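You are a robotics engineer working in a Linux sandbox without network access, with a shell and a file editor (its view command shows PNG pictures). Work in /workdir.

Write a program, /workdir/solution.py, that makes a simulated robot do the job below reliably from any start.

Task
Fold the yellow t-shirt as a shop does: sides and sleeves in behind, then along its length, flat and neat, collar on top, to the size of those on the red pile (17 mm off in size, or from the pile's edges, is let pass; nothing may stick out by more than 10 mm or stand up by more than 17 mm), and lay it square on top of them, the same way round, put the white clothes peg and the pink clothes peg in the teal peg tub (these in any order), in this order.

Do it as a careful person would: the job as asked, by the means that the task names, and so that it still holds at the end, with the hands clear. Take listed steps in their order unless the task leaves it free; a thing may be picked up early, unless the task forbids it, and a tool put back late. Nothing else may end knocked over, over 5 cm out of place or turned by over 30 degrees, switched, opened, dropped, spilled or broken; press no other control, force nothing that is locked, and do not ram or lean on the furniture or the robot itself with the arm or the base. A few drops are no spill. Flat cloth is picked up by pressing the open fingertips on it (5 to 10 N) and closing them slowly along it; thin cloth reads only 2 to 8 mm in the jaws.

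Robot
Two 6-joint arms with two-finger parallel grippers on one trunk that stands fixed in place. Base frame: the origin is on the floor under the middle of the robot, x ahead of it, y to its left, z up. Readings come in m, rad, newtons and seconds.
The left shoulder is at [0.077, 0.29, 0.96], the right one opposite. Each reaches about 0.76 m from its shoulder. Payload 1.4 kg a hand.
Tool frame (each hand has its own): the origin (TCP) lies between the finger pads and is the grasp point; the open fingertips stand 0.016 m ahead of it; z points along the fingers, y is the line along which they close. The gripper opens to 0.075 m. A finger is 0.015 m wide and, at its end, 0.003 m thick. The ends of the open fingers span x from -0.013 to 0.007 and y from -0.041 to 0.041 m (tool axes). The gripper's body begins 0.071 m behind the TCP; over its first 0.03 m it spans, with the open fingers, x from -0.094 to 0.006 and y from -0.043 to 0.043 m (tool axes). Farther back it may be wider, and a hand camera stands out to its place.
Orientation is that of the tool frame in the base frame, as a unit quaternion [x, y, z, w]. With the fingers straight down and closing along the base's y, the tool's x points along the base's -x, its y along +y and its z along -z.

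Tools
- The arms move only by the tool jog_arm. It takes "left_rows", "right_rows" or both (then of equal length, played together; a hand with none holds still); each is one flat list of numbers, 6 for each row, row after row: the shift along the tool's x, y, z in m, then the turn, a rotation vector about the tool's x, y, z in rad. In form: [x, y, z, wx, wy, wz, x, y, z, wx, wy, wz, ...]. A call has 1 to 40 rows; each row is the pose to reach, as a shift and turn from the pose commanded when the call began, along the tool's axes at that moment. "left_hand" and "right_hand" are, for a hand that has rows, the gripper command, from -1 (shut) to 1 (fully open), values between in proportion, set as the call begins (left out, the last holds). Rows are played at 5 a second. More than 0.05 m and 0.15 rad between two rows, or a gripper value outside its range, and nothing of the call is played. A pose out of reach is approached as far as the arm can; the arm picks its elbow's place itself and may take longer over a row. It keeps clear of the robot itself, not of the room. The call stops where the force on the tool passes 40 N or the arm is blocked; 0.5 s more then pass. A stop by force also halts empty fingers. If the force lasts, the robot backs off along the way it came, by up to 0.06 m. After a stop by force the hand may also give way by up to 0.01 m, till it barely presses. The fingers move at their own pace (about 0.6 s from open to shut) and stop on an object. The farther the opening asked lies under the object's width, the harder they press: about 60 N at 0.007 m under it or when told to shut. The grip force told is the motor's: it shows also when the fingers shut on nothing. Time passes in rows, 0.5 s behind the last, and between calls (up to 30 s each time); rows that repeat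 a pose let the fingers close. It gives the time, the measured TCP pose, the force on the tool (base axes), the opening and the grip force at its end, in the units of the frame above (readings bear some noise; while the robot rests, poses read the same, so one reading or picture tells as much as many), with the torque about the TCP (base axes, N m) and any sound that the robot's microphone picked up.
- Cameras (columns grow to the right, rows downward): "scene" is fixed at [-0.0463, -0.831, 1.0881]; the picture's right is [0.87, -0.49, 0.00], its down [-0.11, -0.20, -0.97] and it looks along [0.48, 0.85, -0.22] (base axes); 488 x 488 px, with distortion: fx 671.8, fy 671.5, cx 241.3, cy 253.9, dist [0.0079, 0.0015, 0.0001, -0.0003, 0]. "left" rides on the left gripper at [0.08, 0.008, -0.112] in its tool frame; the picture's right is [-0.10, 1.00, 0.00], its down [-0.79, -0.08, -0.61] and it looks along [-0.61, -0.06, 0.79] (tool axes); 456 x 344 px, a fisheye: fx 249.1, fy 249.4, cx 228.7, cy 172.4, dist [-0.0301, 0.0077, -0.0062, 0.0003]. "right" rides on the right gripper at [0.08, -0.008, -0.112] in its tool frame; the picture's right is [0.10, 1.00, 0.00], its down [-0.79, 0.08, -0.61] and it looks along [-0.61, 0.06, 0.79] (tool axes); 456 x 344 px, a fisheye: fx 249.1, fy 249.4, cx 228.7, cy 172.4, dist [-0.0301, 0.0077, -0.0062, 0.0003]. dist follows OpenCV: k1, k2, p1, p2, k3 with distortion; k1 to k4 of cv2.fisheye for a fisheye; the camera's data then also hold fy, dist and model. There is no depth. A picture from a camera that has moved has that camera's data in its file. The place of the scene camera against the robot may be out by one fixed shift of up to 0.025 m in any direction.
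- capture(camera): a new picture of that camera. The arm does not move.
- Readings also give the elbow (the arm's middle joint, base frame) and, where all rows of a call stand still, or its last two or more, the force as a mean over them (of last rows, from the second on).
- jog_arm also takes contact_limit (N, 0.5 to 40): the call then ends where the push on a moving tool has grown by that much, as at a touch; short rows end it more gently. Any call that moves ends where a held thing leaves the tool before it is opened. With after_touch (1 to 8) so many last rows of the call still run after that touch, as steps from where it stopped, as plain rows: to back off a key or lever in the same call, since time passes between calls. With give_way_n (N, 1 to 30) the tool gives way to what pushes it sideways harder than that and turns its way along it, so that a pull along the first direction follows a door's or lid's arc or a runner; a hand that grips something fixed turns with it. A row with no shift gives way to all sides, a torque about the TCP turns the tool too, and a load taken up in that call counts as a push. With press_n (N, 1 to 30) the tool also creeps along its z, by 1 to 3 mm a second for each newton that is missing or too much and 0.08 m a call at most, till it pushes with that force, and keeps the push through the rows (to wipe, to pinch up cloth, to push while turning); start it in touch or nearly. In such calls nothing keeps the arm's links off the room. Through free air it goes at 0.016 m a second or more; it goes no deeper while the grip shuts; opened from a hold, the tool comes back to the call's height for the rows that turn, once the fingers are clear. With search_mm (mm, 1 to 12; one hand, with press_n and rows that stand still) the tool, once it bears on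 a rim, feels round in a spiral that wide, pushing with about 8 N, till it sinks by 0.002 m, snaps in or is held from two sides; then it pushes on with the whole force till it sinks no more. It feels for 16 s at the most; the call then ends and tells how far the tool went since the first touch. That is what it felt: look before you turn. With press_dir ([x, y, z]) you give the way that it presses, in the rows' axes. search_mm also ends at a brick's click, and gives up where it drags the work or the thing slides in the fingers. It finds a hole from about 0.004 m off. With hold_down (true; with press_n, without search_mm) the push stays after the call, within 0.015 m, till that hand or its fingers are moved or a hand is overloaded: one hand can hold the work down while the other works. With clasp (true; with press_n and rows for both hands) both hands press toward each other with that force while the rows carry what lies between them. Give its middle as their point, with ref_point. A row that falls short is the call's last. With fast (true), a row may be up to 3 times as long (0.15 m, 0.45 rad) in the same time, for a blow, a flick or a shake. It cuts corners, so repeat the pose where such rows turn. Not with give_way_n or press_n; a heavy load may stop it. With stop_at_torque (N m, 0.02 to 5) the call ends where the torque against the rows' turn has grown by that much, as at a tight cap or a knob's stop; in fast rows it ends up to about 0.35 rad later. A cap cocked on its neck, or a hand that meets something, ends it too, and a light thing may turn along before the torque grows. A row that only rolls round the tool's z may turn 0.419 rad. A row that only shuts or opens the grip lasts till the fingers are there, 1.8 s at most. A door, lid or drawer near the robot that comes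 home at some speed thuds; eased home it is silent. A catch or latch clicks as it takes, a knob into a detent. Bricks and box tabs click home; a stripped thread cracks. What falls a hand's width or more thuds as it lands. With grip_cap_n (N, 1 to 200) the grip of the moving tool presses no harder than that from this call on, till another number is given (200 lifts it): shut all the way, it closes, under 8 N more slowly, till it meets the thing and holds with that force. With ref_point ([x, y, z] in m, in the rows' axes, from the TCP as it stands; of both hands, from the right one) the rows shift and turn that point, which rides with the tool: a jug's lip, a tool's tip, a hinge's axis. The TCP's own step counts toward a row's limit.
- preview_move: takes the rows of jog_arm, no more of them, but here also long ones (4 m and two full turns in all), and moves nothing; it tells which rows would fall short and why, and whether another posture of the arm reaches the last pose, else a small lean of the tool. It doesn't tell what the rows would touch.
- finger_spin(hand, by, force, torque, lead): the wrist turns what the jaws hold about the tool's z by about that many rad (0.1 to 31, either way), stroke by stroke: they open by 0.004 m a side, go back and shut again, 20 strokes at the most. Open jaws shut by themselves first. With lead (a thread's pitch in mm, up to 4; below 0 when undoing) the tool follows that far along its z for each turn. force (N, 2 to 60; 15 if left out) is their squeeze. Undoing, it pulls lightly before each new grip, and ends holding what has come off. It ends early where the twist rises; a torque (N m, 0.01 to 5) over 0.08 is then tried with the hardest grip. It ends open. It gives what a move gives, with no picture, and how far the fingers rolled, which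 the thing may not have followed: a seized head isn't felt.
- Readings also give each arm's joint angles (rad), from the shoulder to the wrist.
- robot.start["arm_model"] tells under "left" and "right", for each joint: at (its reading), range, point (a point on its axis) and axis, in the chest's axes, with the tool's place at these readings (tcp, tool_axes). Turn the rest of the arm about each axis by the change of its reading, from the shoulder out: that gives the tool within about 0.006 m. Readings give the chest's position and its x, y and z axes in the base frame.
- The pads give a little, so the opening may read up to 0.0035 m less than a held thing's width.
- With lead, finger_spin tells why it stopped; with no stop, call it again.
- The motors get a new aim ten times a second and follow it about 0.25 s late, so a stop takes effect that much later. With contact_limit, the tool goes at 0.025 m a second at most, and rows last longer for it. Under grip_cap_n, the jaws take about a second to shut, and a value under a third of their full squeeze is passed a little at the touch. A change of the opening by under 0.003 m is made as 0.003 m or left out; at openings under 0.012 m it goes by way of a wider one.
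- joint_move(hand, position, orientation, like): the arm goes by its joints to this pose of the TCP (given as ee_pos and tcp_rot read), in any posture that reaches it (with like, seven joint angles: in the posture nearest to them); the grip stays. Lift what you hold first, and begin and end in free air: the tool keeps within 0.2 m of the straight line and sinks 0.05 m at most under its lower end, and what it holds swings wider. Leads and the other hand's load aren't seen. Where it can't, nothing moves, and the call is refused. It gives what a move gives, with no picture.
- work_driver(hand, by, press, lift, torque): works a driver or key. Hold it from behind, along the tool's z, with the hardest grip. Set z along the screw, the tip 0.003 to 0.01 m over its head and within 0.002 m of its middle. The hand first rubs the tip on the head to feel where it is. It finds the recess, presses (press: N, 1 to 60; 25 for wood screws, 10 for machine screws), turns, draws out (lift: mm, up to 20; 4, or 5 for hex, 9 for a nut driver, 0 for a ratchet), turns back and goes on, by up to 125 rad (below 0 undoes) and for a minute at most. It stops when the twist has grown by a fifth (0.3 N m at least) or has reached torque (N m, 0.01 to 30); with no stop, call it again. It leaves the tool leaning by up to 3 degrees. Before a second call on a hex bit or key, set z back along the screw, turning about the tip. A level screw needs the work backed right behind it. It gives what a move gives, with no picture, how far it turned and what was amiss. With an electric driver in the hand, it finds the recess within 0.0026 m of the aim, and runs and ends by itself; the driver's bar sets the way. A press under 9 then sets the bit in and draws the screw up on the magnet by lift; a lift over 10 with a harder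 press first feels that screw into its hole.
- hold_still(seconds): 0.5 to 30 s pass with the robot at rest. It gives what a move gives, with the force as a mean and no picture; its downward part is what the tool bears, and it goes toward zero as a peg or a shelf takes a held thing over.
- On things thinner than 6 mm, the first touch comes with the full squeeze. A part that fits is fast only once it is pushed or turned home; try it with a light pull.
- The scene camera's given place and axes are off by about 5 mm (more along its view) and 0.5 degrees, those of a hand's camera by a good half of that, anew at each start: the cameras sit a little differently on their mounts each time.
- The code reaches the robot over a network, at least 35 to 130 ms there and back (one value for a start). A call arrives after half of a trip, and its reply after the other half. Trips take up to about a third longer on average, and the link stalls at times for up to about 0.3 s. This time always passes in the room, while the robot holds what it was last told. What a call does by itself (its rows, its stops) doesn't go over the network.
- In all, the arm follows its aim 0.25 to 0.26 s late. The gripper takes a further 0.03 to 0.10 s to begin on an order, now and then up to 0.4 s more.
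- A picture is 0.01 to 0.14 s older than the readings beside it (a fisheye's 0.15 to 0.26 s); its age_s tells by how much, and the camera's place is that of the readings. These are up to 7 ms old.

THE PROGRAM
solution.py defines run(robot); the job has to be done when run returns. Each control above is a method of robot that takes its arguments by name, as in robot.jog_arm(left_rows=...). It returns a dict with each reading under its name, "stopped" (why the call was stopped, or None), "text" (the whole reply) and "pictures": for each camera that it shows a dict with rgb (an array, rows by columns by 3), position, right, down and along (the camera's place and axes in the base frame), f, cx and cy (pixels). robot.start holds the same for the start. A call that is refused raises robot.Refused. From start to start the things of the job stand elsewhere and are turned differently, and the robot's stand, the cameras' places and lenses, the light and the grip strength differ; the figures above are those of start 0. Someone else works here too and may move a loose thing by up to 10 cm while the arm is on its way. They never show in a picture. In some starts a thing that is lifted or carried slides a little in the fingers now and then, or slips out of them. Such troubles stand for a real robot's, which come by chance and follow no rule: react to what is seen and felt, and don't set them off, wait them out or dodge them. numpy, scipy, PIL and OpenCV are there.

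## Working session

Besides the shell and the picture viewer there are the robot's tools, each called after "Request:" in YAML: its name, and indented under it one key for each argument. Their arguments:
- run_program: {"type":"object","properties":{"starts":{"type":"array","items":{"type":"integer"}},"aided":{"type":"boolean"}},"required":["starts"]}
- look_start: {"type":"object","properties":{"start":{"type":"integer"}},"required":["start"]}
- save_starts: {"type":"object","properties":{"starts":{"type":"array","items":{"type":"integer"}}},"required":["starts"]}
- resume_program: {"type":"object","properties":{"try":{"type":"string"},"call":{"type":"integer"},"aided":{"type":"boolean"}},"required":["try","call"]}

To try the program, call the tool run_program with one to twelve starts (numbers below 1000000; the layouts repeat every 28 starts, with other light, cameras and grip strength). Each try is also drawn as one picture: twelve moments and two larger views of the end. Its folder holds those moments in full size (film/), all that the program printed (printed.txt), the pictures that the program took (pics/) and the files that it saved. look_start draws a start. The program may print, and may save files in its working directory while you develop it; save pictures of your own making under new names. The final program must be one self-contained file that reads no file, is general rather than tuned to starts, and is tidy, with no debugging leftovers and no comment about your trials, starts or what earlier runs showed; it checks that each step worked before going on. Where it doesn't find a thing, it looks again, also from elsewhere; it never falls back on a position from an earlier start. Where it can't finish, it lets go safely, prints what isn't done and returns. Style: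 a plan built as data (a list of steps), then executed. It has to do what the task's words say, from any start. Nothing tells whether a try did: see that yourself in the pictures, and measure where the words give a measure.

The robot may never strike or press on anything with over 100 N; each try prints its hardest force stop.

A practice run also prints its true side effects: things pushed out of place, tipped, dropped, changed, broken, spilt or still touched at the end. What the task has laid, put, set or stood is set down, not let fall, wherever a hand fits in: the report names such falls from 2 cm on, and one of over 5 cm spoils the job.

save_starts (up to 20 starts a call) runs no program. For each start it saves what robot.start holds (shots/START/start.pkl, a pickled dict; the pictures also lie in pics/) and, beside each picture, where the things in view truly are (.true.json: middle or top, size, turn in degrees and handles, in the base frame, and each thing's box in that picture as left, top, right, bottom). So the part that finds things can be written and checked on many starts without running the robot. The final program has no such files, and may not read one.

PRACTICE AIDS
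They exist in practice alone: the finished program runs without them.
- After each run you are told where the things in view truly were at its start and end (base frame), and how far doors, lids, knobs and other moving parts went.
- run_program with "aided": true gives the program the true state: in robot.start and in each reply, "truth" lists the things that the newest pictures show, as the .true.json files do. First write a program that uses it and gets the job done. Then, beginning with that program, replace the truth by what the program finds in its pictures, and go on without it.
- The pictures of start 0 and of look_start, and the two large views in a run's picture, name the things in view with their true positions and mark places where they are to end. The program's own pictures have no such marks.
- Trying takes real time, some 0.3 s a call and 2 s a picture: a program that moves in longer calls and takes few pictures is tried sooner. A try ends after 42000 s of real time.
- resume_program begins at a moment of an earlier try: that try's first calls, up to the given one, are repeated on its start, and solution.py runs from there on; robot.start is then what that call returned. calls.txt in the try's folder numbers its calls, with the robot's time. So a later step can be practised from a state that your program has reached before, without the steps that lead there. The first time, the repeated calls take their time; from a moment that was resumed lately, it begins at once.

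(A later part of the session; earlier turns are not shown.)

```bash
cd /workdir && ls src dev && wc -l src/* && ls runs | tail -20
```

```text
dev:
b.sh
ba.py
ba2.py
build.sh
cal
cal0.pkl
cal13.pkl
cal7.pkl
cal9.pkl
cam.py
dry.py
e1.py
e2.py
e3.py
e4.py
e5.py
e6.py
e7.py
ed.py
feat.py
folds.py
hooks.py
kin.py
lay.py
mock.py
mock2.py
off.py
oldhands.py
raw.py
res.py
rows.py
scene
sheet.py
show.sh
spyon.py
spyshirt.py
st.sh
stiff.py
summ.py
sv
v.sh
x1.py
x10.py
x11.py
x12.py
x13.py
x14.py
x15.py
x16.py
x17.py
x18.py
x2.py
x3.py
x4.py
x5.py
x6.py
x7.py
x8.py
x9.py
xlib.py

src:
a_geometry.py
b_camera.py
c_motion.py
d_survey.py
e_planner.py
f_shapes.py
g_scene.py
h_hands.py
i_sight.py
j_spread.py
k_fold.py
l_stack.py
m_pegs.py
y_plan.py
  227 src/a_geometry.py
  140 src/b_camera.py
  189 src/c_motion.py
  188 src/d_survey.py
  192 src/e_planner.py
  126 src/f_shapes.py
  119 src/g_scene.py
  101 src/h_hands.py
   81 src/i_sight.py
  151 src/j_spread.py
  119 src/k_fold.py
   34 src/l_stack.py
  105 src/m_pegs.py
   56 src/y_plan.py
 1828 total
043_start62
043_start64
043_start66
043_start67
043_start68
043_start69
043_start72
043_start76
044_start29
044_start31
044_start35
044_start37
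044_start39
044_start42
044_start47
044_start49
044_start50
044_start51
044_start53
044_start55
```

```bash
cd /workdir && cat src/a_geometry.py src/b_camera.py
```

```text
"""Spreads, folds and stacks a t-shirt, then puts two clothes pegs into their tub."""

import copy
import itertools

import cv2
import numpy as np
from scipy import ndimage
from scipy.linalg import solveh_banded
from scipy.spatial import cKDTree
from scipy.spatial.transform import Rotation

cv2.setNumThreads(1)


class Trouble(Exception):
    """A step could not be done."""


class Miss(Trouble):
    """The fingers did not get hold; the step can simply be tried again."""


# ---------------------------------------------------------------- geometry

TABLE = 0.74
UP = np.array([0.0, 0.0, 1.0])


def rot_x(a):
    c, s = np.cos(a), np.sin(a)
    return np.array([[1, 0, 0], [0, c, -s], [0, s, c]])


def rot_y(a):
    c, s = np.cos(a), np.sin(a)
    return np.array([[c, 0, s], [0, 1, 0], [-s, 0, c]])


def rot_z(a):
    c, s = np.cos(a), np.sin(a)
    return np.array([[c, -s, 0], [s, c, 0], [0, 0, 1]])


def rot_of(vector):
    return cv2.Rodrigues(np.asarray(vector, float))[0]


def turn_of(matrix):
    return Rotation.from_matrix(matrix).as_rotvec()


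def norm(v):
    return np.linalg.norm(v, axis=-1)


def unit(v):
    v = np.asarray(v, float)
    return v / (norm(v)[..., None] + 1e-12)


def heading(angle):
    return np.array([np.cos(angle), np.sin(angle)])


def angle_of(v):
    return np.arctan2(v[1], v[0])


def left_of(v):
    return np.array([-v[1], v[0]])


def wrap(angle, period=2 * np.pi):
    return (angle + period / 2) % period - period / 2


def above(xy, height):
    return np.array([xy[0], xy[1], TABLE + height])


def disc(centre, radius):
    """Places spread evenly over a disc."""
    index = np.arange(80) + 0.5
    return centre + (heading(2.4 * index) * radius * np.sqrt(index / 80)).T


def on_plane(xy, height):
    xy = np.asarray(xy, float)
    return np.concatenate([xy, np.full(xy.shape[:-1] + (1,), TABLE + height)], -1)


# ---------------------------------------------------------------- kinematics
# Poses are those of the point between the fingertips.

BASES = {"left": np.array([0.06, 0.3, 0.96]), "right": np.array([0.06, -0.3, 0.96])}
SHOULDER, UPPER_ARM, FOREARM, FOREARM_BEND, WRIST = 0.02, 0.264, 0.2522, -0.2401, 0.074
TIP_AHEAD = 0.016
TIP = np.array([0.044, 0.0, 0.1663 + TIP_AHEAD])
JOINT_LOW = np.array([-2.4, -1.0, 0.45, -1.49, -1.45, -2.0])
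JOINT_HIGH = np.array([2.4, 2.0, 2.95, 1.49, 1.45, 2.0])
JOINT_LAG = np.array([0.004, 0.011, 0.010, 0.008, 0.008, 0.007])
JOINT_STIFFNESS = np.array([80.0, 80.0, 80.0, 10.0, 10.0, 10.0])
LINK_MASSES = np.array([1.2, 0.9, 0.45, 0.35, 0.7])
JAW_OPEN = 0.075


def skeleton(base, q):
    """Points on the six joint axes, the axes, and the tool's orientation."""
    swing = rot_z(q[0])
    pitch = q[1] + q[2] + q[3]
    points = [base, base + SHOULDER * swing[:, 0]]
    for length, a in ((UPPER_ARM, q[1]), (FOREARM, q[1] + q[2] + FOREARM_BEND), (WRIST, pitch), (0, 0)):
        points.append(points[-1] + length * (np.sin(a) * swing[:, 0] + np.cos(a) * UP))
    wrist = swing @ rot_y(pitch)
    tool = wrist @ rot_x(q[4]) @ rot_z(q[5])
    return np.array(points), np.array([UP, *[swing[:, 1]] * 3, wrist[:, 0], tool[:, 2]]), tool


def forward(base, q):
    points, _, tool = skeleton(base, q)
    return points[5] + tool @ TIP, tool


def inverse(base, p, tool):
    """Joint angles for a pose; the elbow is straight where it is out of reach."""
    wrist = p - tool @ TIP - base
    swing = np.arctan2(wrist[1], wrist[0])
    m = rot_z(-swing) @ tool
    pitch = np.arctan2(m[0, 2], m[2, 2]) % (2 * np.pi)
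    x = np.hypot(wrist[0], wrist[1]) - SHOULDER - WRIST * np.sin(pitch)
    z = wrist[2] - WRIST * np.cos(pitch)
    elbow = np.arccos(np.clip((x * x + z * z - UPPER_ARM**2 - FOREARM**2) / (2 * UPPER_ARM * FOREARM), -1, 1))
    lift = np.arctan2(x, z) - np.arctan2(FOREARM * np.sin(elbow), UPPER_ARM + FOREARM * np.cos(elbow))
    elbow -= FOREARM_BEND
    return np.array([swing, lift, elbow, pitch - lift - elbow,
                     np.arcsin(np.clip(-m[1, 2], -1, 1)), np.arctan2(m[1, 0], m[1, 1])])


def gravity_load(points, axes, tool):
    centres = np.array([(points[1] + points[2]) / 2, (points[2] + points[3]) / 2, points[4] + 0.03 * axes[4],
                        points[4], points[4] + 0.08 * tool[:, 2]])
    load = np.zeros(6)
    for j in range(1, 5):
        lever = LINK_MASSES[j - 1:] @ (centres[j - 1:] - points[j])
        load[j] = 9.81 * (lever[0] * axes[j][1] - lever[1] * axes[j][0])
    return load


def tool_frame(facing, lean=0.0, roll=0.0):
    """Fingers down, leaning by `lean` toward the direction `facing`; unrolled, they close across it."""
    return rot_z(facing) @ rot_y(np.pi - lean) @ rot_z(roll)


class Arm:
    """One arm: its calibration, and where it has been told to go."""

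    # joint offsets, camera shift, camera turn, sag, backlash, base shift
    ERROR_SPREAD = np.r_[[0.02] * 3, [0.05] * 3, [0.004] * 3, [0.006] * 3, [0.002] * 4, [0.002] * 6, [0.004] * 3]

    def __init__(self, side, start):
        self.side = side
        self.sign = 1 if side == "left" else -1
        self.base = BASES[side]
        self.error = np.zeros(len(self.ERROR_SPREAD))
        self.way = np.zeros(6)
        self.jaw = JAW_OPEN
        self.in_step = self.holding = False
        self.partner = None
        self.update(start)
        self.aim = self.read.copy()
        self.command = self.read.copy()
        picture = start["pictures"][side]
        p, tool = forward(self.base, self.read)
        self.lens = Lens(picture)
        self.mount = tool.T @ (np.array(picture["position"]) - p), tool.T @ camera_axes(picture)

    def update(self, reply):
        j = reply[self.side + "_joint angles"]
        s = -self.sign
        self.read = np.array([s * j[0], j[1], j[3], j[4], s * (j[5] - np.pi / 2), s * j[6]])
        self.width = reply[self.side + "_grip_width"]

    def joint_error(self, q):
        sag = np.r_[0, self.error[12:16], 0]
        return self.error[:6] + sag * gravity_load(*skeleton(self.base, q))

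    def pose_at(self, q, way=0.0):
        """The true pose that goes with the readings q."""
        return forward(self.base + self.error[22:25], q + self.joint_error(q) + self.error[16:22] * way)

    def pose(self):
        return self.pose_at(self.read, self.way)

    def aimed_pose(self):
        return self.pose_at(self.aim)

    def joints_for(self, p, tool):
        q = inverse(self.base + self.error[22:25], p, tool)
        return q - self.joint_error(q)

    def camera_at(self, q, way=0.0):
        p, tool = self.pose_at(q, way)
        return p + tool @ (self.mount[0] + self.error[6:9]), tool @ rot_of(self.error[9:12]) @ self.mount[1]

    def bearing(self, p):
        return angle_of((np.asarray(p)[..., :2] - self.base[:2]).T)

    def distance(self, p):
        return norm(np.asarray(p)[..., :2] - self.base[:2])

    def spare_reach(self, places, height):
        """Roughly how much farther the fingertips could go."""
        return 0.77 - np.hypot(self.distance(places) - SHOULDER, (TABLE + height - self.base[2]) * 1.1)

    def spare_pinch(self, places, closing, twist):
        """The same with both fingertips on the table, closing within `twist` of a direction."""
        askew = abs(wrap(closing - self.bearing(places) - np.pi / 2, np.pi))
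        return 0.52 + 0.13 * np.cos(np.maximum(askew - twist, 0)) - self.distance(places)

    def within_reach(self, place, height):
        return place + unit(self.base[:2] - place) * max(0.015 - self.spare_reach(place, height), 0)

    def rest_joints(self):
        return np.array([0.65 * self.sign, -0.3, 1.5, 1.4, 0.0, 0.0])


# ---------------------------------------------------------------- pictures

HAND_OUTLINE_SHUT = np.array([(230, 122), (268, 175), (302, 228), (308, 248), (356, 244), (370, 300), (325, 344),
                              (140, 344), (118, 295), (126, 240), (160, 236), (195, 170)])
HAND_OUTLINE_OPEN = np.array([(165, 130), (184, 145), (186, 258), (228, 258), (232, 234), (285, 230), (281, 130),
                              (298, 120), (330, 160), (375, 200), (408, 245), (365, 305), (325, 344), (150, 344),
                              (105, 295), (68, 245)])


def camera_axes(picture):
    u, _, v = np.linalg.svd(np.array([picture["right"], picture["down"], picture["along"]], float).T)
    return u @ v


def clear_pixels(side, shut):
    """The part of a hand camera's picture that its own gripper does not cover."""
    mask = np.zeros((344, 456), np.uint8)
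    cv2.circle(mask, (228, 172), 250, 1, -1)
    cv2.rectangle(mask, (0, 0), (455, 343), 0, 5)
    cv2.fillPoly(mask, [HAND_OUTLINE_SHUT if shut else HAND_OUTLINE_OPEN], 0)
    return (mask if side == "left" else mask[:, ::-1]) > 0


class Lens:
    """A fisheye lens."""

    def __init__(self, picture):
        self.focal = np.array([picture["f"], picture["fy"]], float)
        self.centre = np.array([picture["cx"], picture["cy"]], float)
        self.k = np.array(picture["dist"], float)

    def stretch(self, angle):
        t, k = angle * angle, self.k
        return 1 + t * (k[0] + t * (k[1] + t * (k[2] + t * k[3])))

    def pixels(self, local):
        r = np.hypot(local[..., 0], local[..., 1]) + 1e-12
        angle = np.minimum(np.arctan2(r, local[..., 2]), 1.4)
        return local[..., :2] * (angle * self.stretch(angle) / r)[..., None] * self.focal + self.centre

    def rays(self, pixels):
        xy = (np.asarray(pixels, float) - self.centre) / self.focal
        angle = r = norm(xy) + 1e-12
        for _ in range(5):
            angle = r / self.stretch(angle)
        return np.concatenate([xy * (np.sin(angle) / r)[..., None], np.cos(angle)[..., None]], -1)


class Colours:
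    """Masks of the things' colours in a white-balanced image."""

    def __init__(self, image):
        self.smooth = cv2.GaussianBlur(image, (0, 0), 0.7) + 4
        red = np.log(self.smooth[..., 0] / self.smooth[..., 1])
        blue = np.log(self.smooth[..., 2] / self.smooth[..., 1])
        light = self.smooth.mean(2)
        self.table = (blue - red > 0.3) & (blue > 0.12) & (red < -0.08) & (red > -0.42) & (light > 30)
        level = np.median(light[self.table]) if self.table.any() else 110
        self.shirt = (blue < -0.4) & (red > 0.02) & (red < 0.12 - 0.26 * blue)
        self.print = (blue < -0.3) & (red > 0.17 - 0.26 * blue)
        self.things = {"white peg": (light > 1.3 * level) & (abs(red) < 0.13) & (abs(blue) < 0.15),
                       "pink peg": (red > 0.12) & (blue > 0.08),
                       "tub": red < -0.55,
                       "pile": (red > 0.27) & (blue > -0.04)}
        self.in_tub = {"white peg": (light > level) & (abs(red) < 0.16) & (abs(blue + 0.04) < 0.15), "pink peg": red > 0.2}


class View:
    """A hand camera's picture, placed by the arm's present calibration."""

    def __init__(self, arm, rgb):
        self.arm, self.rgb, self.lens = arm, rgb, arm.lens
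        self.q, self.way, self.shut = arm.read.copy(), arm.way.copy(), arm.width < 0.03
        self.nudge = np.zeros(6)
        self.place()

    def place(self):
        position, axes = self.arm.camera_at(self.q, self.way)
        self.position, self.axes = position + self.nudge[:3], rot_of(self.nudge[3:]) @ axes

    def clear(self):
        return clear_pixels(self.arm.side, self.shut)

    def image(self):
        """The picture, white-balanced on the grey body of the gripper."""
        grey = self.rgb[305:, 180:280].reshape(-1, 3).mean(0) + 4
        return (self.rgb * np.clip(grey[1] / grey, 0.87, 1.15)).astype(np.float32)

    def pixels(self, points):
        return self.lens.pixels((points - self.position) @ self.axes)

    def ground(self, pixels, height=0.0):
        rays = self.lens.rays(pixels) @ self.axes.T
        reach = (TABLE + height - self.position[2]) / np.minimum(rays[..., 2], -1e-3)
        return self.position[:2] + rays[..., :2] * reach[..., None]


class Grid:
    """A square raster on the table, seen from above: x runs up its rows and y to the left."""

    def __init__(self, centre, half, cell):
        self.centre, self.cell, self.size = np.asarray(centre, float)[:2], cell, 2 * int(half / cell) + 1

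    def places(self, pixels):
        return self.centre - (np.asarray(pixels, float)[..., ::-1] - self.size // 2) * self.cell

    def pixels(self, places):
        return ((self.centre - np.asarray(places)[..., :2]) / self.cell + self.size // 2)[..., ::-1]

    def all_places(self):
        return self.places(np.stack(np.meshgrid(np.arange(self.size), np.arange(self.size)), -1))

    def sample(self, raster, places):
        at = np.clip(np.round(self.pixels(places)).astype(int), 0, self.size - 1)
        return raster[at[..., 1], at[..., 0]]


def rectify(view, grid, height):
    """A view laid out on the grid, and how good it is at each place."""
    points = on_plane(grid.all_places(), height)
    at = view.pixels(points).astype(np.float32)
    inside = np.minimum(cv2.distanceTransform(view.clear().astype(np.uint8), cv2.DIST_L2, 3) / 10, 1)
    offset = view.position - points
    quality = cv2.remap(inside, at, None, cv2.INTER_LINEAR) * offset[..., 2]**2 / norm(offset)**3
    return cv2.remap(view.image(), at, None, cv2.INTER_CUBIC).clip(0), quality


def top_view(views, grid, height):
    """The views merged on the grid with their exposures matched, and where any of them sees."""
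    merged, weights = np.zeros((grid.size, grid.size, 3)), np.zeros((grid.size, grid.size))
    for view in views:
        image, quality = rectify(view, grid, height)
        shared = (quality > 0.3) & (weights > 0.3**10)
        if shared.sum() > 200:
            image *= np.median(merged[shared].sum(1) / (image[shared].sum(1) + 1))
        weights += quality**10
        merged += (image - merged) * (quality**10 / (weights + 1e-40))[..., None]
    return merged.astype(np.float32), weights > 1e-20
```

```bash
cd /workdir && cat src/c_motion.py src/e_planner.py
```

```text
# ---------------------------------------------------------------- motion

class Rig:
    """Moves both arms in the base frame, making up for their calibration and friction."""

    def __init__(self, robot):
        self.robot = robot
        self.left, self.right = Arm("left", robot.start), Arm("right", robot.start)
        self.arms = self.right.partner, self.left.partner = [self.left, self.right]
        self.outlooks = {arm: self.make_outlooks(arm) for arm in self.arms}

    def note(self, reply):
        for arm in self.arms:
            arm.update(reply)

    def get_in_step(self, arm, q):
        """An absolute move, after which the commanded pose is known."""
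        p, tool = forward(arm.base, q)
        reply = self.robot.joint_move(hand=arm.side, position=(p - TIP_AHEAD * tool[:, 2]).tolist(),
                                      orientation=Rotation.from_matrix(tool).as_quat().tolist())
        arm.way = np.sign(q - arm.read)
        self.note(reply)
        arm.aim, arm.command, arm.in_step = q.copy(), q.copy(), True

    def recover(self, arm):
        """After a call that broke off: up into free air and back in step."""
        p, tool = forward(arm.base, arm.read)
        away = 0.04 * UP * (p[2] < TABLE + 0.12) + 0.02 * unit(forward(arm.base, arm.rest_joints())[0] - p)
        self.note(self.robot.jog_arm(**{arm.side + "_rows": [float(x) for share in (0.7, 1.4)
                                                             for x in (*(share * tool.T @ away), 0, 0, 0)]}))
        for q in (np.clip(arm.read, JOINT_LOW + 0.05, JOINT_HIGH - 0.05), arm.rest_joints()):
            try:
                return self.get_in_step(arm, q)
            except self.robot.Refused:
                continue
        raise Trouble(f"the {arm.side} arm is stuck")

    @staticmethod
    def commands(arm, track, pushes):
        """Joint commands that lead the track by the friction and press down with the given forces."""
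        way, last, out = arm.way, arm.aim, []
        for q, push in zip(track, pushes):
            way = np.clip(way + (q - last) / 0.004, -1, 1)
            points, axes, tool = skeleton(arm.base, q)
            torque = np.cross(axes, points[5] + tool @ TIP - points) @ (-push * UP)
            out.append(q + JOINT_LAG * way + torque / JOINT_STIFFNESS)
            last = q
        return np.clip(out, JOINT_LOW - [0, 0, 0.08, 0.03, 0.03, 0.04], JOINT_HIGH + 0.035), way

    def play(self, tracks, jaws=None, push=0.0, settle=0):
        """Plays joint tracks of equal length; False if the robot broke them off."""
        count = len(next(iter(tracks.values())))
        plans, ways = {}, {}
        for arm, track in tracks.items():
            commands, ways[arm] = self.commands(arm, track, np.broadcast_to(push, count))
            plans[arm] = [arm.command, *commands, *[commands[-1]] * settle]
        longest, i = 0.0, 1
        while i < len(plans[arm]):
            size = max(self.row_size(a, plan[i - 1], plan[i]) for a, plan in plans.items())
            if size > 2.9:
                for plan in plans.values():
                    plan.insert(i, (plan[i - 1] + plan[i]) / 2)
            else:
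                longest, i = max(longest, size), i + 1
        for first in range(1, i, 40):
            call = {"fast": True} if longest > 0.98 else {}
            for arm, plan in plans.items():
                call[arm.side + "_rows"] = self.rows(arm, plan[first - 1], plan[first:first + 40])
                if jaws and arm in jaws:
                    arm.jaw = jaws[arm]
                    call[arm.side + "_hand"] = float(np.clip(2 * arm.jaw / JAW_OPEN - 1, -1, 1))
            reply = self.robot.jog_arm(**call)
            self.note(reply)
            if reply["stopped"] or "out of reach" in reply["text"]:
                for arm in plans:
                    arm.aim, arm.command, arm.in_step = arm.read.copy(), arm.read.copy(), False
                return False
        for arm, plan in plans.items():
            arm.aim, arm.command, arm.way = np.array(tracks[arm][-1]), plan[-1], ways[arm]
        return True

    def allows(self, tracks):
        """Asks the robot whether it would follow these tracks."""
        self.rest(*(arm for arm in self.arms if arm not in tracks))
        call = {arm.side + "_rows": self.rows(arm, arm.command, track[::-1 - len(track) // 40][::-1])
                for arm, track in tracks.items()}
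        try:
            return "would meet" not in self.robot.preview_move(**call)["text"]
        except self.robot.Refused:
            return True

    @staticmethod
    def rows(arm, origin, commands):
        p0, tool0 = forward(arm.base, origin)
        rows = []
        for q in commands:
            p, tool = forward(arm.base, q)
            rows += [*(tool0.T @ (p - p0 - TIP_AHEAD * (tool[:, 2] - tool0[:, 2]))), *turn_of(tool0.T @ tool)]
        return [float(x) for x in rows]

    def row_size(self, arm, q0, q1):
        row = self.rows(arm, q0, [q1])
        return max(norm(row[:3]) / 0.05, norm(row[3:]) / 0.15)

    def swing(self, goals, jaws=None, settle=0, floor=0.1):
        """Moves by the joints through free air, keeping the fingertips `floor` above the table on the way."""
        count = int(max(np.ceil(abs((q - arm.aim) * [1, 1, 1, 0.7, 0.7, 0.6]).max() / 0.2) for arm, q in goals.items()))
        count = max(count, 1)
        tracks = {}
        for arm, goal in goals.items():
            tracks[arm] = [arm.aim + (goal - arm.aim) * i / count for i in range(1, count + 1)]
            for q in tracks[arm][:-1]:
                while forward(arm.base, q)[0][2] < TABLE + floor and q[1] > -0.9:
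                    q[1] -= 0.03
        if not self.play(tracks, jaws, settle=settle):
            for arm in goals:
                self.recover(arm)

    def grip(self, jaws, rows=3, push=0.0):
        return self.play({arm: [arm.aim] * rows for arm in jaws}, jaws, push)

    def rest(self, *arms):
        goals = {arm: arm.rest_joints() for arm in arms if abs(arm.rest_joints() - arm.aim).max() > 0.02}
        if goals:
            self.swing(goals)

    def snap(self, arm):
        return View(arm, np.array(self.robot.capture(camera=arm.side)["pictures"][arm.side]["rgb"]))

    def view_from(self, arm, q):
        self.swing({arm: q}, {arm: 0.0}, settle=2)
        if arm.width > 0.004:
            self.grip({arm: 0.0}, 2)
        return self.snap(arm)

    @staticmethod
    def make_outlooks(arm):
        """Postures well above the table to look from, with the camera's place and axes in each."""
        postures = np.random.default_rng(1).uniform([-1.2, -0.5, 0.5, 0.3, -0.8, -1.8], [1.2, 1.3, 2.0, 1.48, 0.8, 1.8],
                                                    (7000, 6))
        kept = []
        for q in postures:
            p, tool = forward(arm.base, q)
            if p[2] > TABLE + 0.17 and 0.22 < p[0] < 0.7 and tool[2, 2] < -0.5 and -0.1 < p[1] * arm.sign < 0.48:
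                kept.append((q, p + tool @ arm.mount[0], tool @ arm.mount[1]))
        return [np.array(column) for column in zip(*kept)]

    def outlook_quality(self, arm, points):
        """For each outlook and point, how sharply and how squarely the point is seen."""
        _, places, axes = self.outlooks[arm]
        offsets = points - places[:, None]
        at = np.clip(arm.lens.pixels(offsets @ axes), 0, [455, 343]).astype(int)
        clear = ndimage.binary_erosion(clear_pixels(arm.side, True), iterations=6)
        return clear[at[..., 1], at[..., 0]] * abs(offsets[..., 2])**3 / norm(offsets)**4

    def free_outlooks(self, arm):
        """Parks the other arm unless it holds something, and tells which outlooks can be reached past it."""
        other = arm.partner
        if not other.holding:
            self.rest(other)
        balls = bodies(arm.base, np.linspace(arm.rest_joints(), self.outlooks[arm][0], 3)[1:])[3]
        gaps = norm(balls[..., None, :] - bodies(other.base, other.aim)[3]) - BALLS - BALLS[:, None]
        return gaps.min((0, 2, 3)) > 0.05

    def look_at(self, arm, places, count):
        """`count` views that together show these places on the table best."""
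        quality = self.outlook_quality(arm, on_plane(places, 0.0)) * self.free_outlooks(arm)[:, None]
        chosen = []
        for _ in range(3 * count):
            chosen = chosen[1:] if len(chosen) == count else chosen
            had = quality[chosen].max(0) if chosen else 0.0
            chosen.append(np.log(np.maximum(quality, had) + 0.01 * quality + 0.05).sum(1).argmax())
        postures = sorted(self.outlooks[arm][0][chosen], key=lambda q: abs(q - arm.aim).max())
        return [self.view_from(arm, np.clip(q - arm.joint_error(q), JOINT_LOW, JOINT_HIGH)) for q in postures]

    def look_round(self, arm, places, count):
        """Views of these places from `count` different sides, taken as they are asked for."""
        self.rest(arm.partner)
        postures, cameras, _ = self.outlooks[arm]
        merit = np.log(self.outlook_quality(arm, on_plane(places, 0.02)) + 0.05).sum(1)
        for _ in range(count):
            best = merit.argmax()
            merit[norm(cameras - cameras[best]) < 0.09] = -np.inf
            yield self.view_from(arm, np.clip(postures[best] - arm.joint_error(postures[best]), JOINT_LOW, JOINT_HIGH))

    def by_distance(self, place):
        return sorted(self.arms, key=lambda arm: (arm.holding, arm.distance(place)))


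# ---------------------------------------------------------------- planning the arms' postures

BALLS = np.array([0.02, 0.03, 0.03, 0.05, 0.038, 0.027, 0.016, 0.048, 0.046, 0.06, 0.048, 0.045, 0.05, 0.04, 0.04, 0.04])
TRANSIT_ROWS, HOVER_HEIGHTS = 6, (0.085, 0.05, 0.025, 0.01)
TOUCH_ROW = TRANSIT_ROWS + len(HOVER_HEIGHTS)
OPEN_ROW, HOLD_ROW = TOUCH_ROW + 1, TOUCH_ROW + 2


def bodies(base, q):
    """For many postures at once: the fingertips, the tool's y and z axes, and the centres of the arm's BALLS."""
    swing, lift, bend, tilt, yaw, roll = np.moveaxis(q[..., None], -2, 0)
    out = np.concatenate([np.cos(swing), np.sin(swing), 0 * swing], -1)
    side = out[..., [1, 0, 2]] * [-1, 1, 0]

    def ray(angle):
        return np.sin(angle) * out + np.cos(angle) * UP

    elbow = base + SHOULDER * out + UPPER_ARM * ray(lift)
    knuckle = elbow + FOREARM * ray(lift + bend + FOREARM_BEND)
    back, ahead, under = -ray(lift + bend), ray(lift + bend + tilt), ray(lift + bend + tilt + np.pi / 2)
    wrist = knuckle + WRIST * ahead
    across, z = np.cos(yaw) * side + np.sin(yaw) * ahead, np.cos(yaw) * ahead - np.sin(yaw) * side
    x, y = np.cos(roll) * under + np.sin(roll) * across, np.cos(roll) * across - np.sin(roll) * under
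    tip = wrist + TIP[0] * x + TIP[2] * z
    roots = tip - 0.03 * x - 0.07 * z
    return tip, y, z, np.stack([
        tip - 0.008 * x - 0.035 * z, roots + 0.033 * y, roots - 0.033 * y, wrist + 0.082 * z, wrist + 0.04 * z,
        tip + 0.08 * x - 0.13 * z, tip + 0.035 * x - 0.13 * z, wrist, wrist - 0.045 * under, knuckle,
        knuckle + 0.08 * back, knuckle + 0.16 * back, knuckle + 0.24 * back,
        *(base + share * (elbow - base) for share in (0.25, 0.5, 0.75))], -2)


class Block:
    """An upright box that the arms keep clear of."""

    def __init__(self, centre, turn, half, top):
        self.centre, self.turn, self.half, self.top = np.asarray(centre, float), turn, np.asarray(half, float), top

    def beyond(self, places):
        return abs((np.asarray(places)[..., :2] - self.centre) @ rot_z(self.turn)[:2, :2]) - self.half

    def gap(self, places):
        """Signed distance of places (x, y) or points (x, y, z)."""
        over = self.beyond(places)
        if np.shape(places)[-1] == 3:
            over = np.concatenate([over, places[..., 2:] - self.top], -1)
        return norm(np.maximum(over, 0)) + np.minimum(over.max(-1), 0)


TRUNK = [Block((0.0, 0.0), 0.0, (0.158, 0.445), 0.897), Block((0.0, 0.0), 0.0, (0.03, 0.03), 2.0)]


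class Grasp:
    """How the open fingers take hold, and the `least` that they then hold.

    They touch down with `force`, `slide` on over the table, and shut while the hand moves on by `scoop`.
    """

    def __init__(self, opening, force, least, scoop=0.0, slide=0.0):
        self.opening, self.force, self.least, self.scoop, self.slide = opening, force, least, scoop, slide


class Way:
    """Where a hand's fingertips are to be row by row, the direction in which they close, and their lean that way.

    `twist` and `tilt` say by what angle the closing and the pointing may comfortably be off.
    """

    def __init__(self, places, closing=0.0, twist=9.0, lean=0.0, tilt=0.8):
        self.places = np.array(places, float)
        self.closing, self.twist, self.lean, self.tilt = (np.broadcast_to(v, len(self.places)).astype(float)
                                                          for v in (closing, twist, lean, tilt))
        self.pointing = np.c_[(heading(self.closing) * np.sin(self.lean)).T, -np.cos(self.lean)]

    @classmethod
    def like(cls, places, tool):
        """A way on which the hand keeps this orientation."""
        way = cls(places, angle_of(np.cross(UP, tool[:, 0]) if abs(tool[2, 1]) > 0.7 else tool[:, 1]), 0.2, tilt=0.3)
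        way.pointing[:] = tool[:, 2]
        return way

    def with_approach(self, grasp):
        first, inward = np.r_[np.zeros(HOLD_ROW, int), :len(self.places)], heading(self.closing[0])
        way = Way(*(v[first] for v in (self.places, self.closing, self.twist, self.lean, self.tilt)))
        way.places[:HOLD_ROW] -= grasp.scoop * np.r_[inward * np.cos(self.lean[0]), np.sin(self.lean[0])]
        way.places[:OPEN_ROW, :2] -= grasp.slide * inward
        way.places[:TOUCH_ROW, 2] += np.r_[[0.15] * TRANSIT_ROWS, HOVER_HEIGHTS]
        way.twist[:TRANSIT_ROWS] = way.tilt[:TRANSIT_ROWS] = 9.0
        return way


class Course:
    """Joint tracks along the hands' ways that keep within the joints' ranges and clear of everything.

    With a `grasp`, they begin with the approach that it needs.
    """

    def __init__(self, ways, blocks, grasp=None):
        self.arms, self.blocks, self.grasp = list(ways), blocks, grasp
        self.ways = [way.with_approach(grasp) if grasp else way for way in ways.values()]
        self.length, self.row = len(self.ways[0].places), HOLD_ROW if grasp else 0
        rows = np.arange(self.length)[:, None]
        self.bound = (rows >= TRANSIT_ROWS) | (not grasp)
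        self.level = (rows == TOUCH_ROW) & bool(grasp and not grasp.slide)
        self.start = np.concatenate([arm.aim + arm.joint_error(arm.aim) for arm in self.arms])
        self.idle = [bodies(arm.partner.base, arm.partner.rest_joints())[3] for arm in self.arms]
        guesses = itertools.product(*(self.guesses(arm, way) for arm, way in zip(self.arms, self.ways)))
        rough = min((self.improve(np.hstack(guess), 7) for guess in guesses), key=lambda result: result[0])
        self.cost, q = self.improve(rough[1], 25)
        self.fault = abs(self.strains(q)[0]).max()
        self.sound = self.fault < 5
        self.tracks = {arm: np.array([row - arm.joint_error(row) for row in q[:, 6 * i:6 * i + 6]])
                       for i, arm in enumerate(self.arms)}

    def part(self, rows):
        return {arm: np.array([np.interp(rows, np.arange(self.length), joint) for joint in track.T]).T
                for arm, track in self.tracks.items()}

    def guesses(self, arm, way):
        bearings = np.unwrap([arm.bearing(p) for p in way.places])
        rolls = np.unwrap(bearings + np.pi / 2 - way.closing, period=np.pi) * (way.twist.min() < 3)
        wanted = (rolls.max() + rolls.min()) / 2 if self.grasp else rolls[0] - arm.aim[5]
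        rolls -= np.pi * np.round(wanted / np.pi)
        other = rolls - np.pi * np.sign(rolls.mean() + 1e-9)
        leans = np.clip((arm.distance(way.places) - 0.42) * 3, 0, 1.3) + 3 * np.maximum(way.places[:, 2] - 0.95, 0)
        options = [rolls] + [other] * bool(self.grasp and abs(other).max() < 2.4)
        if self.grasp and self.grasp.slide:
            bearings, leans, options = way.closing, way.lean, [np.full(self.length, -np.pi / 2)]
        for option in options:
            q = np.array([inverse(arm.base, p, tool_frame(bearing, min(lean, 1.7), roll))
                          for p, bearing, lean, roll in zip(way.places, bearings, leans, np.clip(option, -1.9, 1.9))])
            if self.grasp:
                q[:TRANSIT_ROWS] = np.linspace(arm.aim, q[0], TRANSIT_ROWS + 1)[1:]
            yield np.clip(q, JOINT_LOW + 0.1, JOINT_HIGH)

    def strains(self, q):
        """What must hold and what is only wished for, each scaled so that 1 is slight."""
        musts, wishes, balls = [], [], []
        for i, (arm, way) in enumerate(zip(self.arms, self.ways)):
            joints = q[..., 6 * i:6 * i + 6]
            read = joints - arm.error[:6]
            tip, y, z, centres = bodies(arm.base + arm.error[22:25], joints)
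            balls.append(np.stack([centres, bodies(arm.base, read)[3]]))
            hand = balls[-1][..., 1:10, :]
            gaps = [block.gap(hand[0]) for block in self.blocks] + [block.gap(hand[1]) - 0.02 for block in TRUNK]
            gaps = np.min(gaps + [hand[0][..., 2] - TABLE + 0.01, norm(hand[1] - arm.base) - 0.07], 0) - BALLS[1:10]
            musts += [(tip - way.places) * self.bound / 0.001, np.maximum(0.012 - gaps, 0) / 0.002,
                      np.maximum(TABLE + 0.1 - tip[..., 2:], 0) * ~self.bound / 0.005,
                      (read - np.clip(read, JOINT_LOW, JOINT_HIGH)) / 0.005, y[..., 2:] * self.level / 0.015,
                      np.maximum(z[..., 2:] + 0.69, 0) * self.level / 0.01,
                      np.maximum(0.85 - read[..., 2:3], 0) * self.level / 0.06]
            astray = y[..., 0] * np.sin(way.closing) - y[..., 1] * np.cos(way.closing)
            wishes += [np.stack([astray, 0.7 * (y * way.pointing).sum(-1)], -1) / way.twist[:, None],
                       (z - way.pointing) / way.tilt[:, None], np.maximum(1.2 - read[..., 2:3], 0) / 0.35]
        one, other = (balls + self.idle)[:2]
        gaps = norm(one[..., None, :] - other[..., None, :, :]) - BALLS - BALLS[:, None]
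        musts.append(np.maximum(0.026 - gaps.min((0, -1)), 0) / 0.002)
        return np.concatenate(musts, -1), np.concatenate(wishes, -1)

    def improve(self, q, rounds):
        """Damped Gauss-Newton on the strains and on the tracks' roughness."""
        count, width = q.shape
        stiffness, damping = 0.2**-2, 30.0

        def cost_of(track):
            steps = np.diff(track, axis=0, prepend=self.start[None])
            return sum((part**2).sum() for part in self.strains(track)) + stiffness * (steps**2).sum()

        cost = cost_of(q)
        for _ in range(rounds):
            strain = np.concatenate(self.strains(q + 1e-5 * np.eye(width + 1, width, -1)[:, None]), -1)
            change = ((strain[1:] - strain[0]) * 1e5).transpose(1, 0, 2)
            steps = np.diff(q, axis=0, prepend=self.start[None], append=q[-1:])
            slope = (change @ strain[0][..., None])[..., 0] - stiffness * np.diff(steps, axis=0)
            squares, bands = change @ change.transpose(0, 2, 1), np.zeros((width + 1, count, width))
            for k in range(width):
                bands[k, :, :width - k] = np.diagonal(squares, k, 1, 2)
            bands[width] = -stiffness
            diagonal = bands[0] + stiffness * np.r_[[2] * (count - 1), 1][:, None]
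            for _ in range(6):
                bands[0] = diagonal + damping
                trial = q - solveh_banded(bands.reshape(width + 1, -1), slope.ravel(), lower=True).reshape(q.shape)
                gain = cost - cost_of(trial)
                damping *= 0.4 if gain > 0 else 8
                if gain > 0:
                    q, cost = trial, cost - gain
                    break
            if gain < 0.02:
                break
        return cost, q
```

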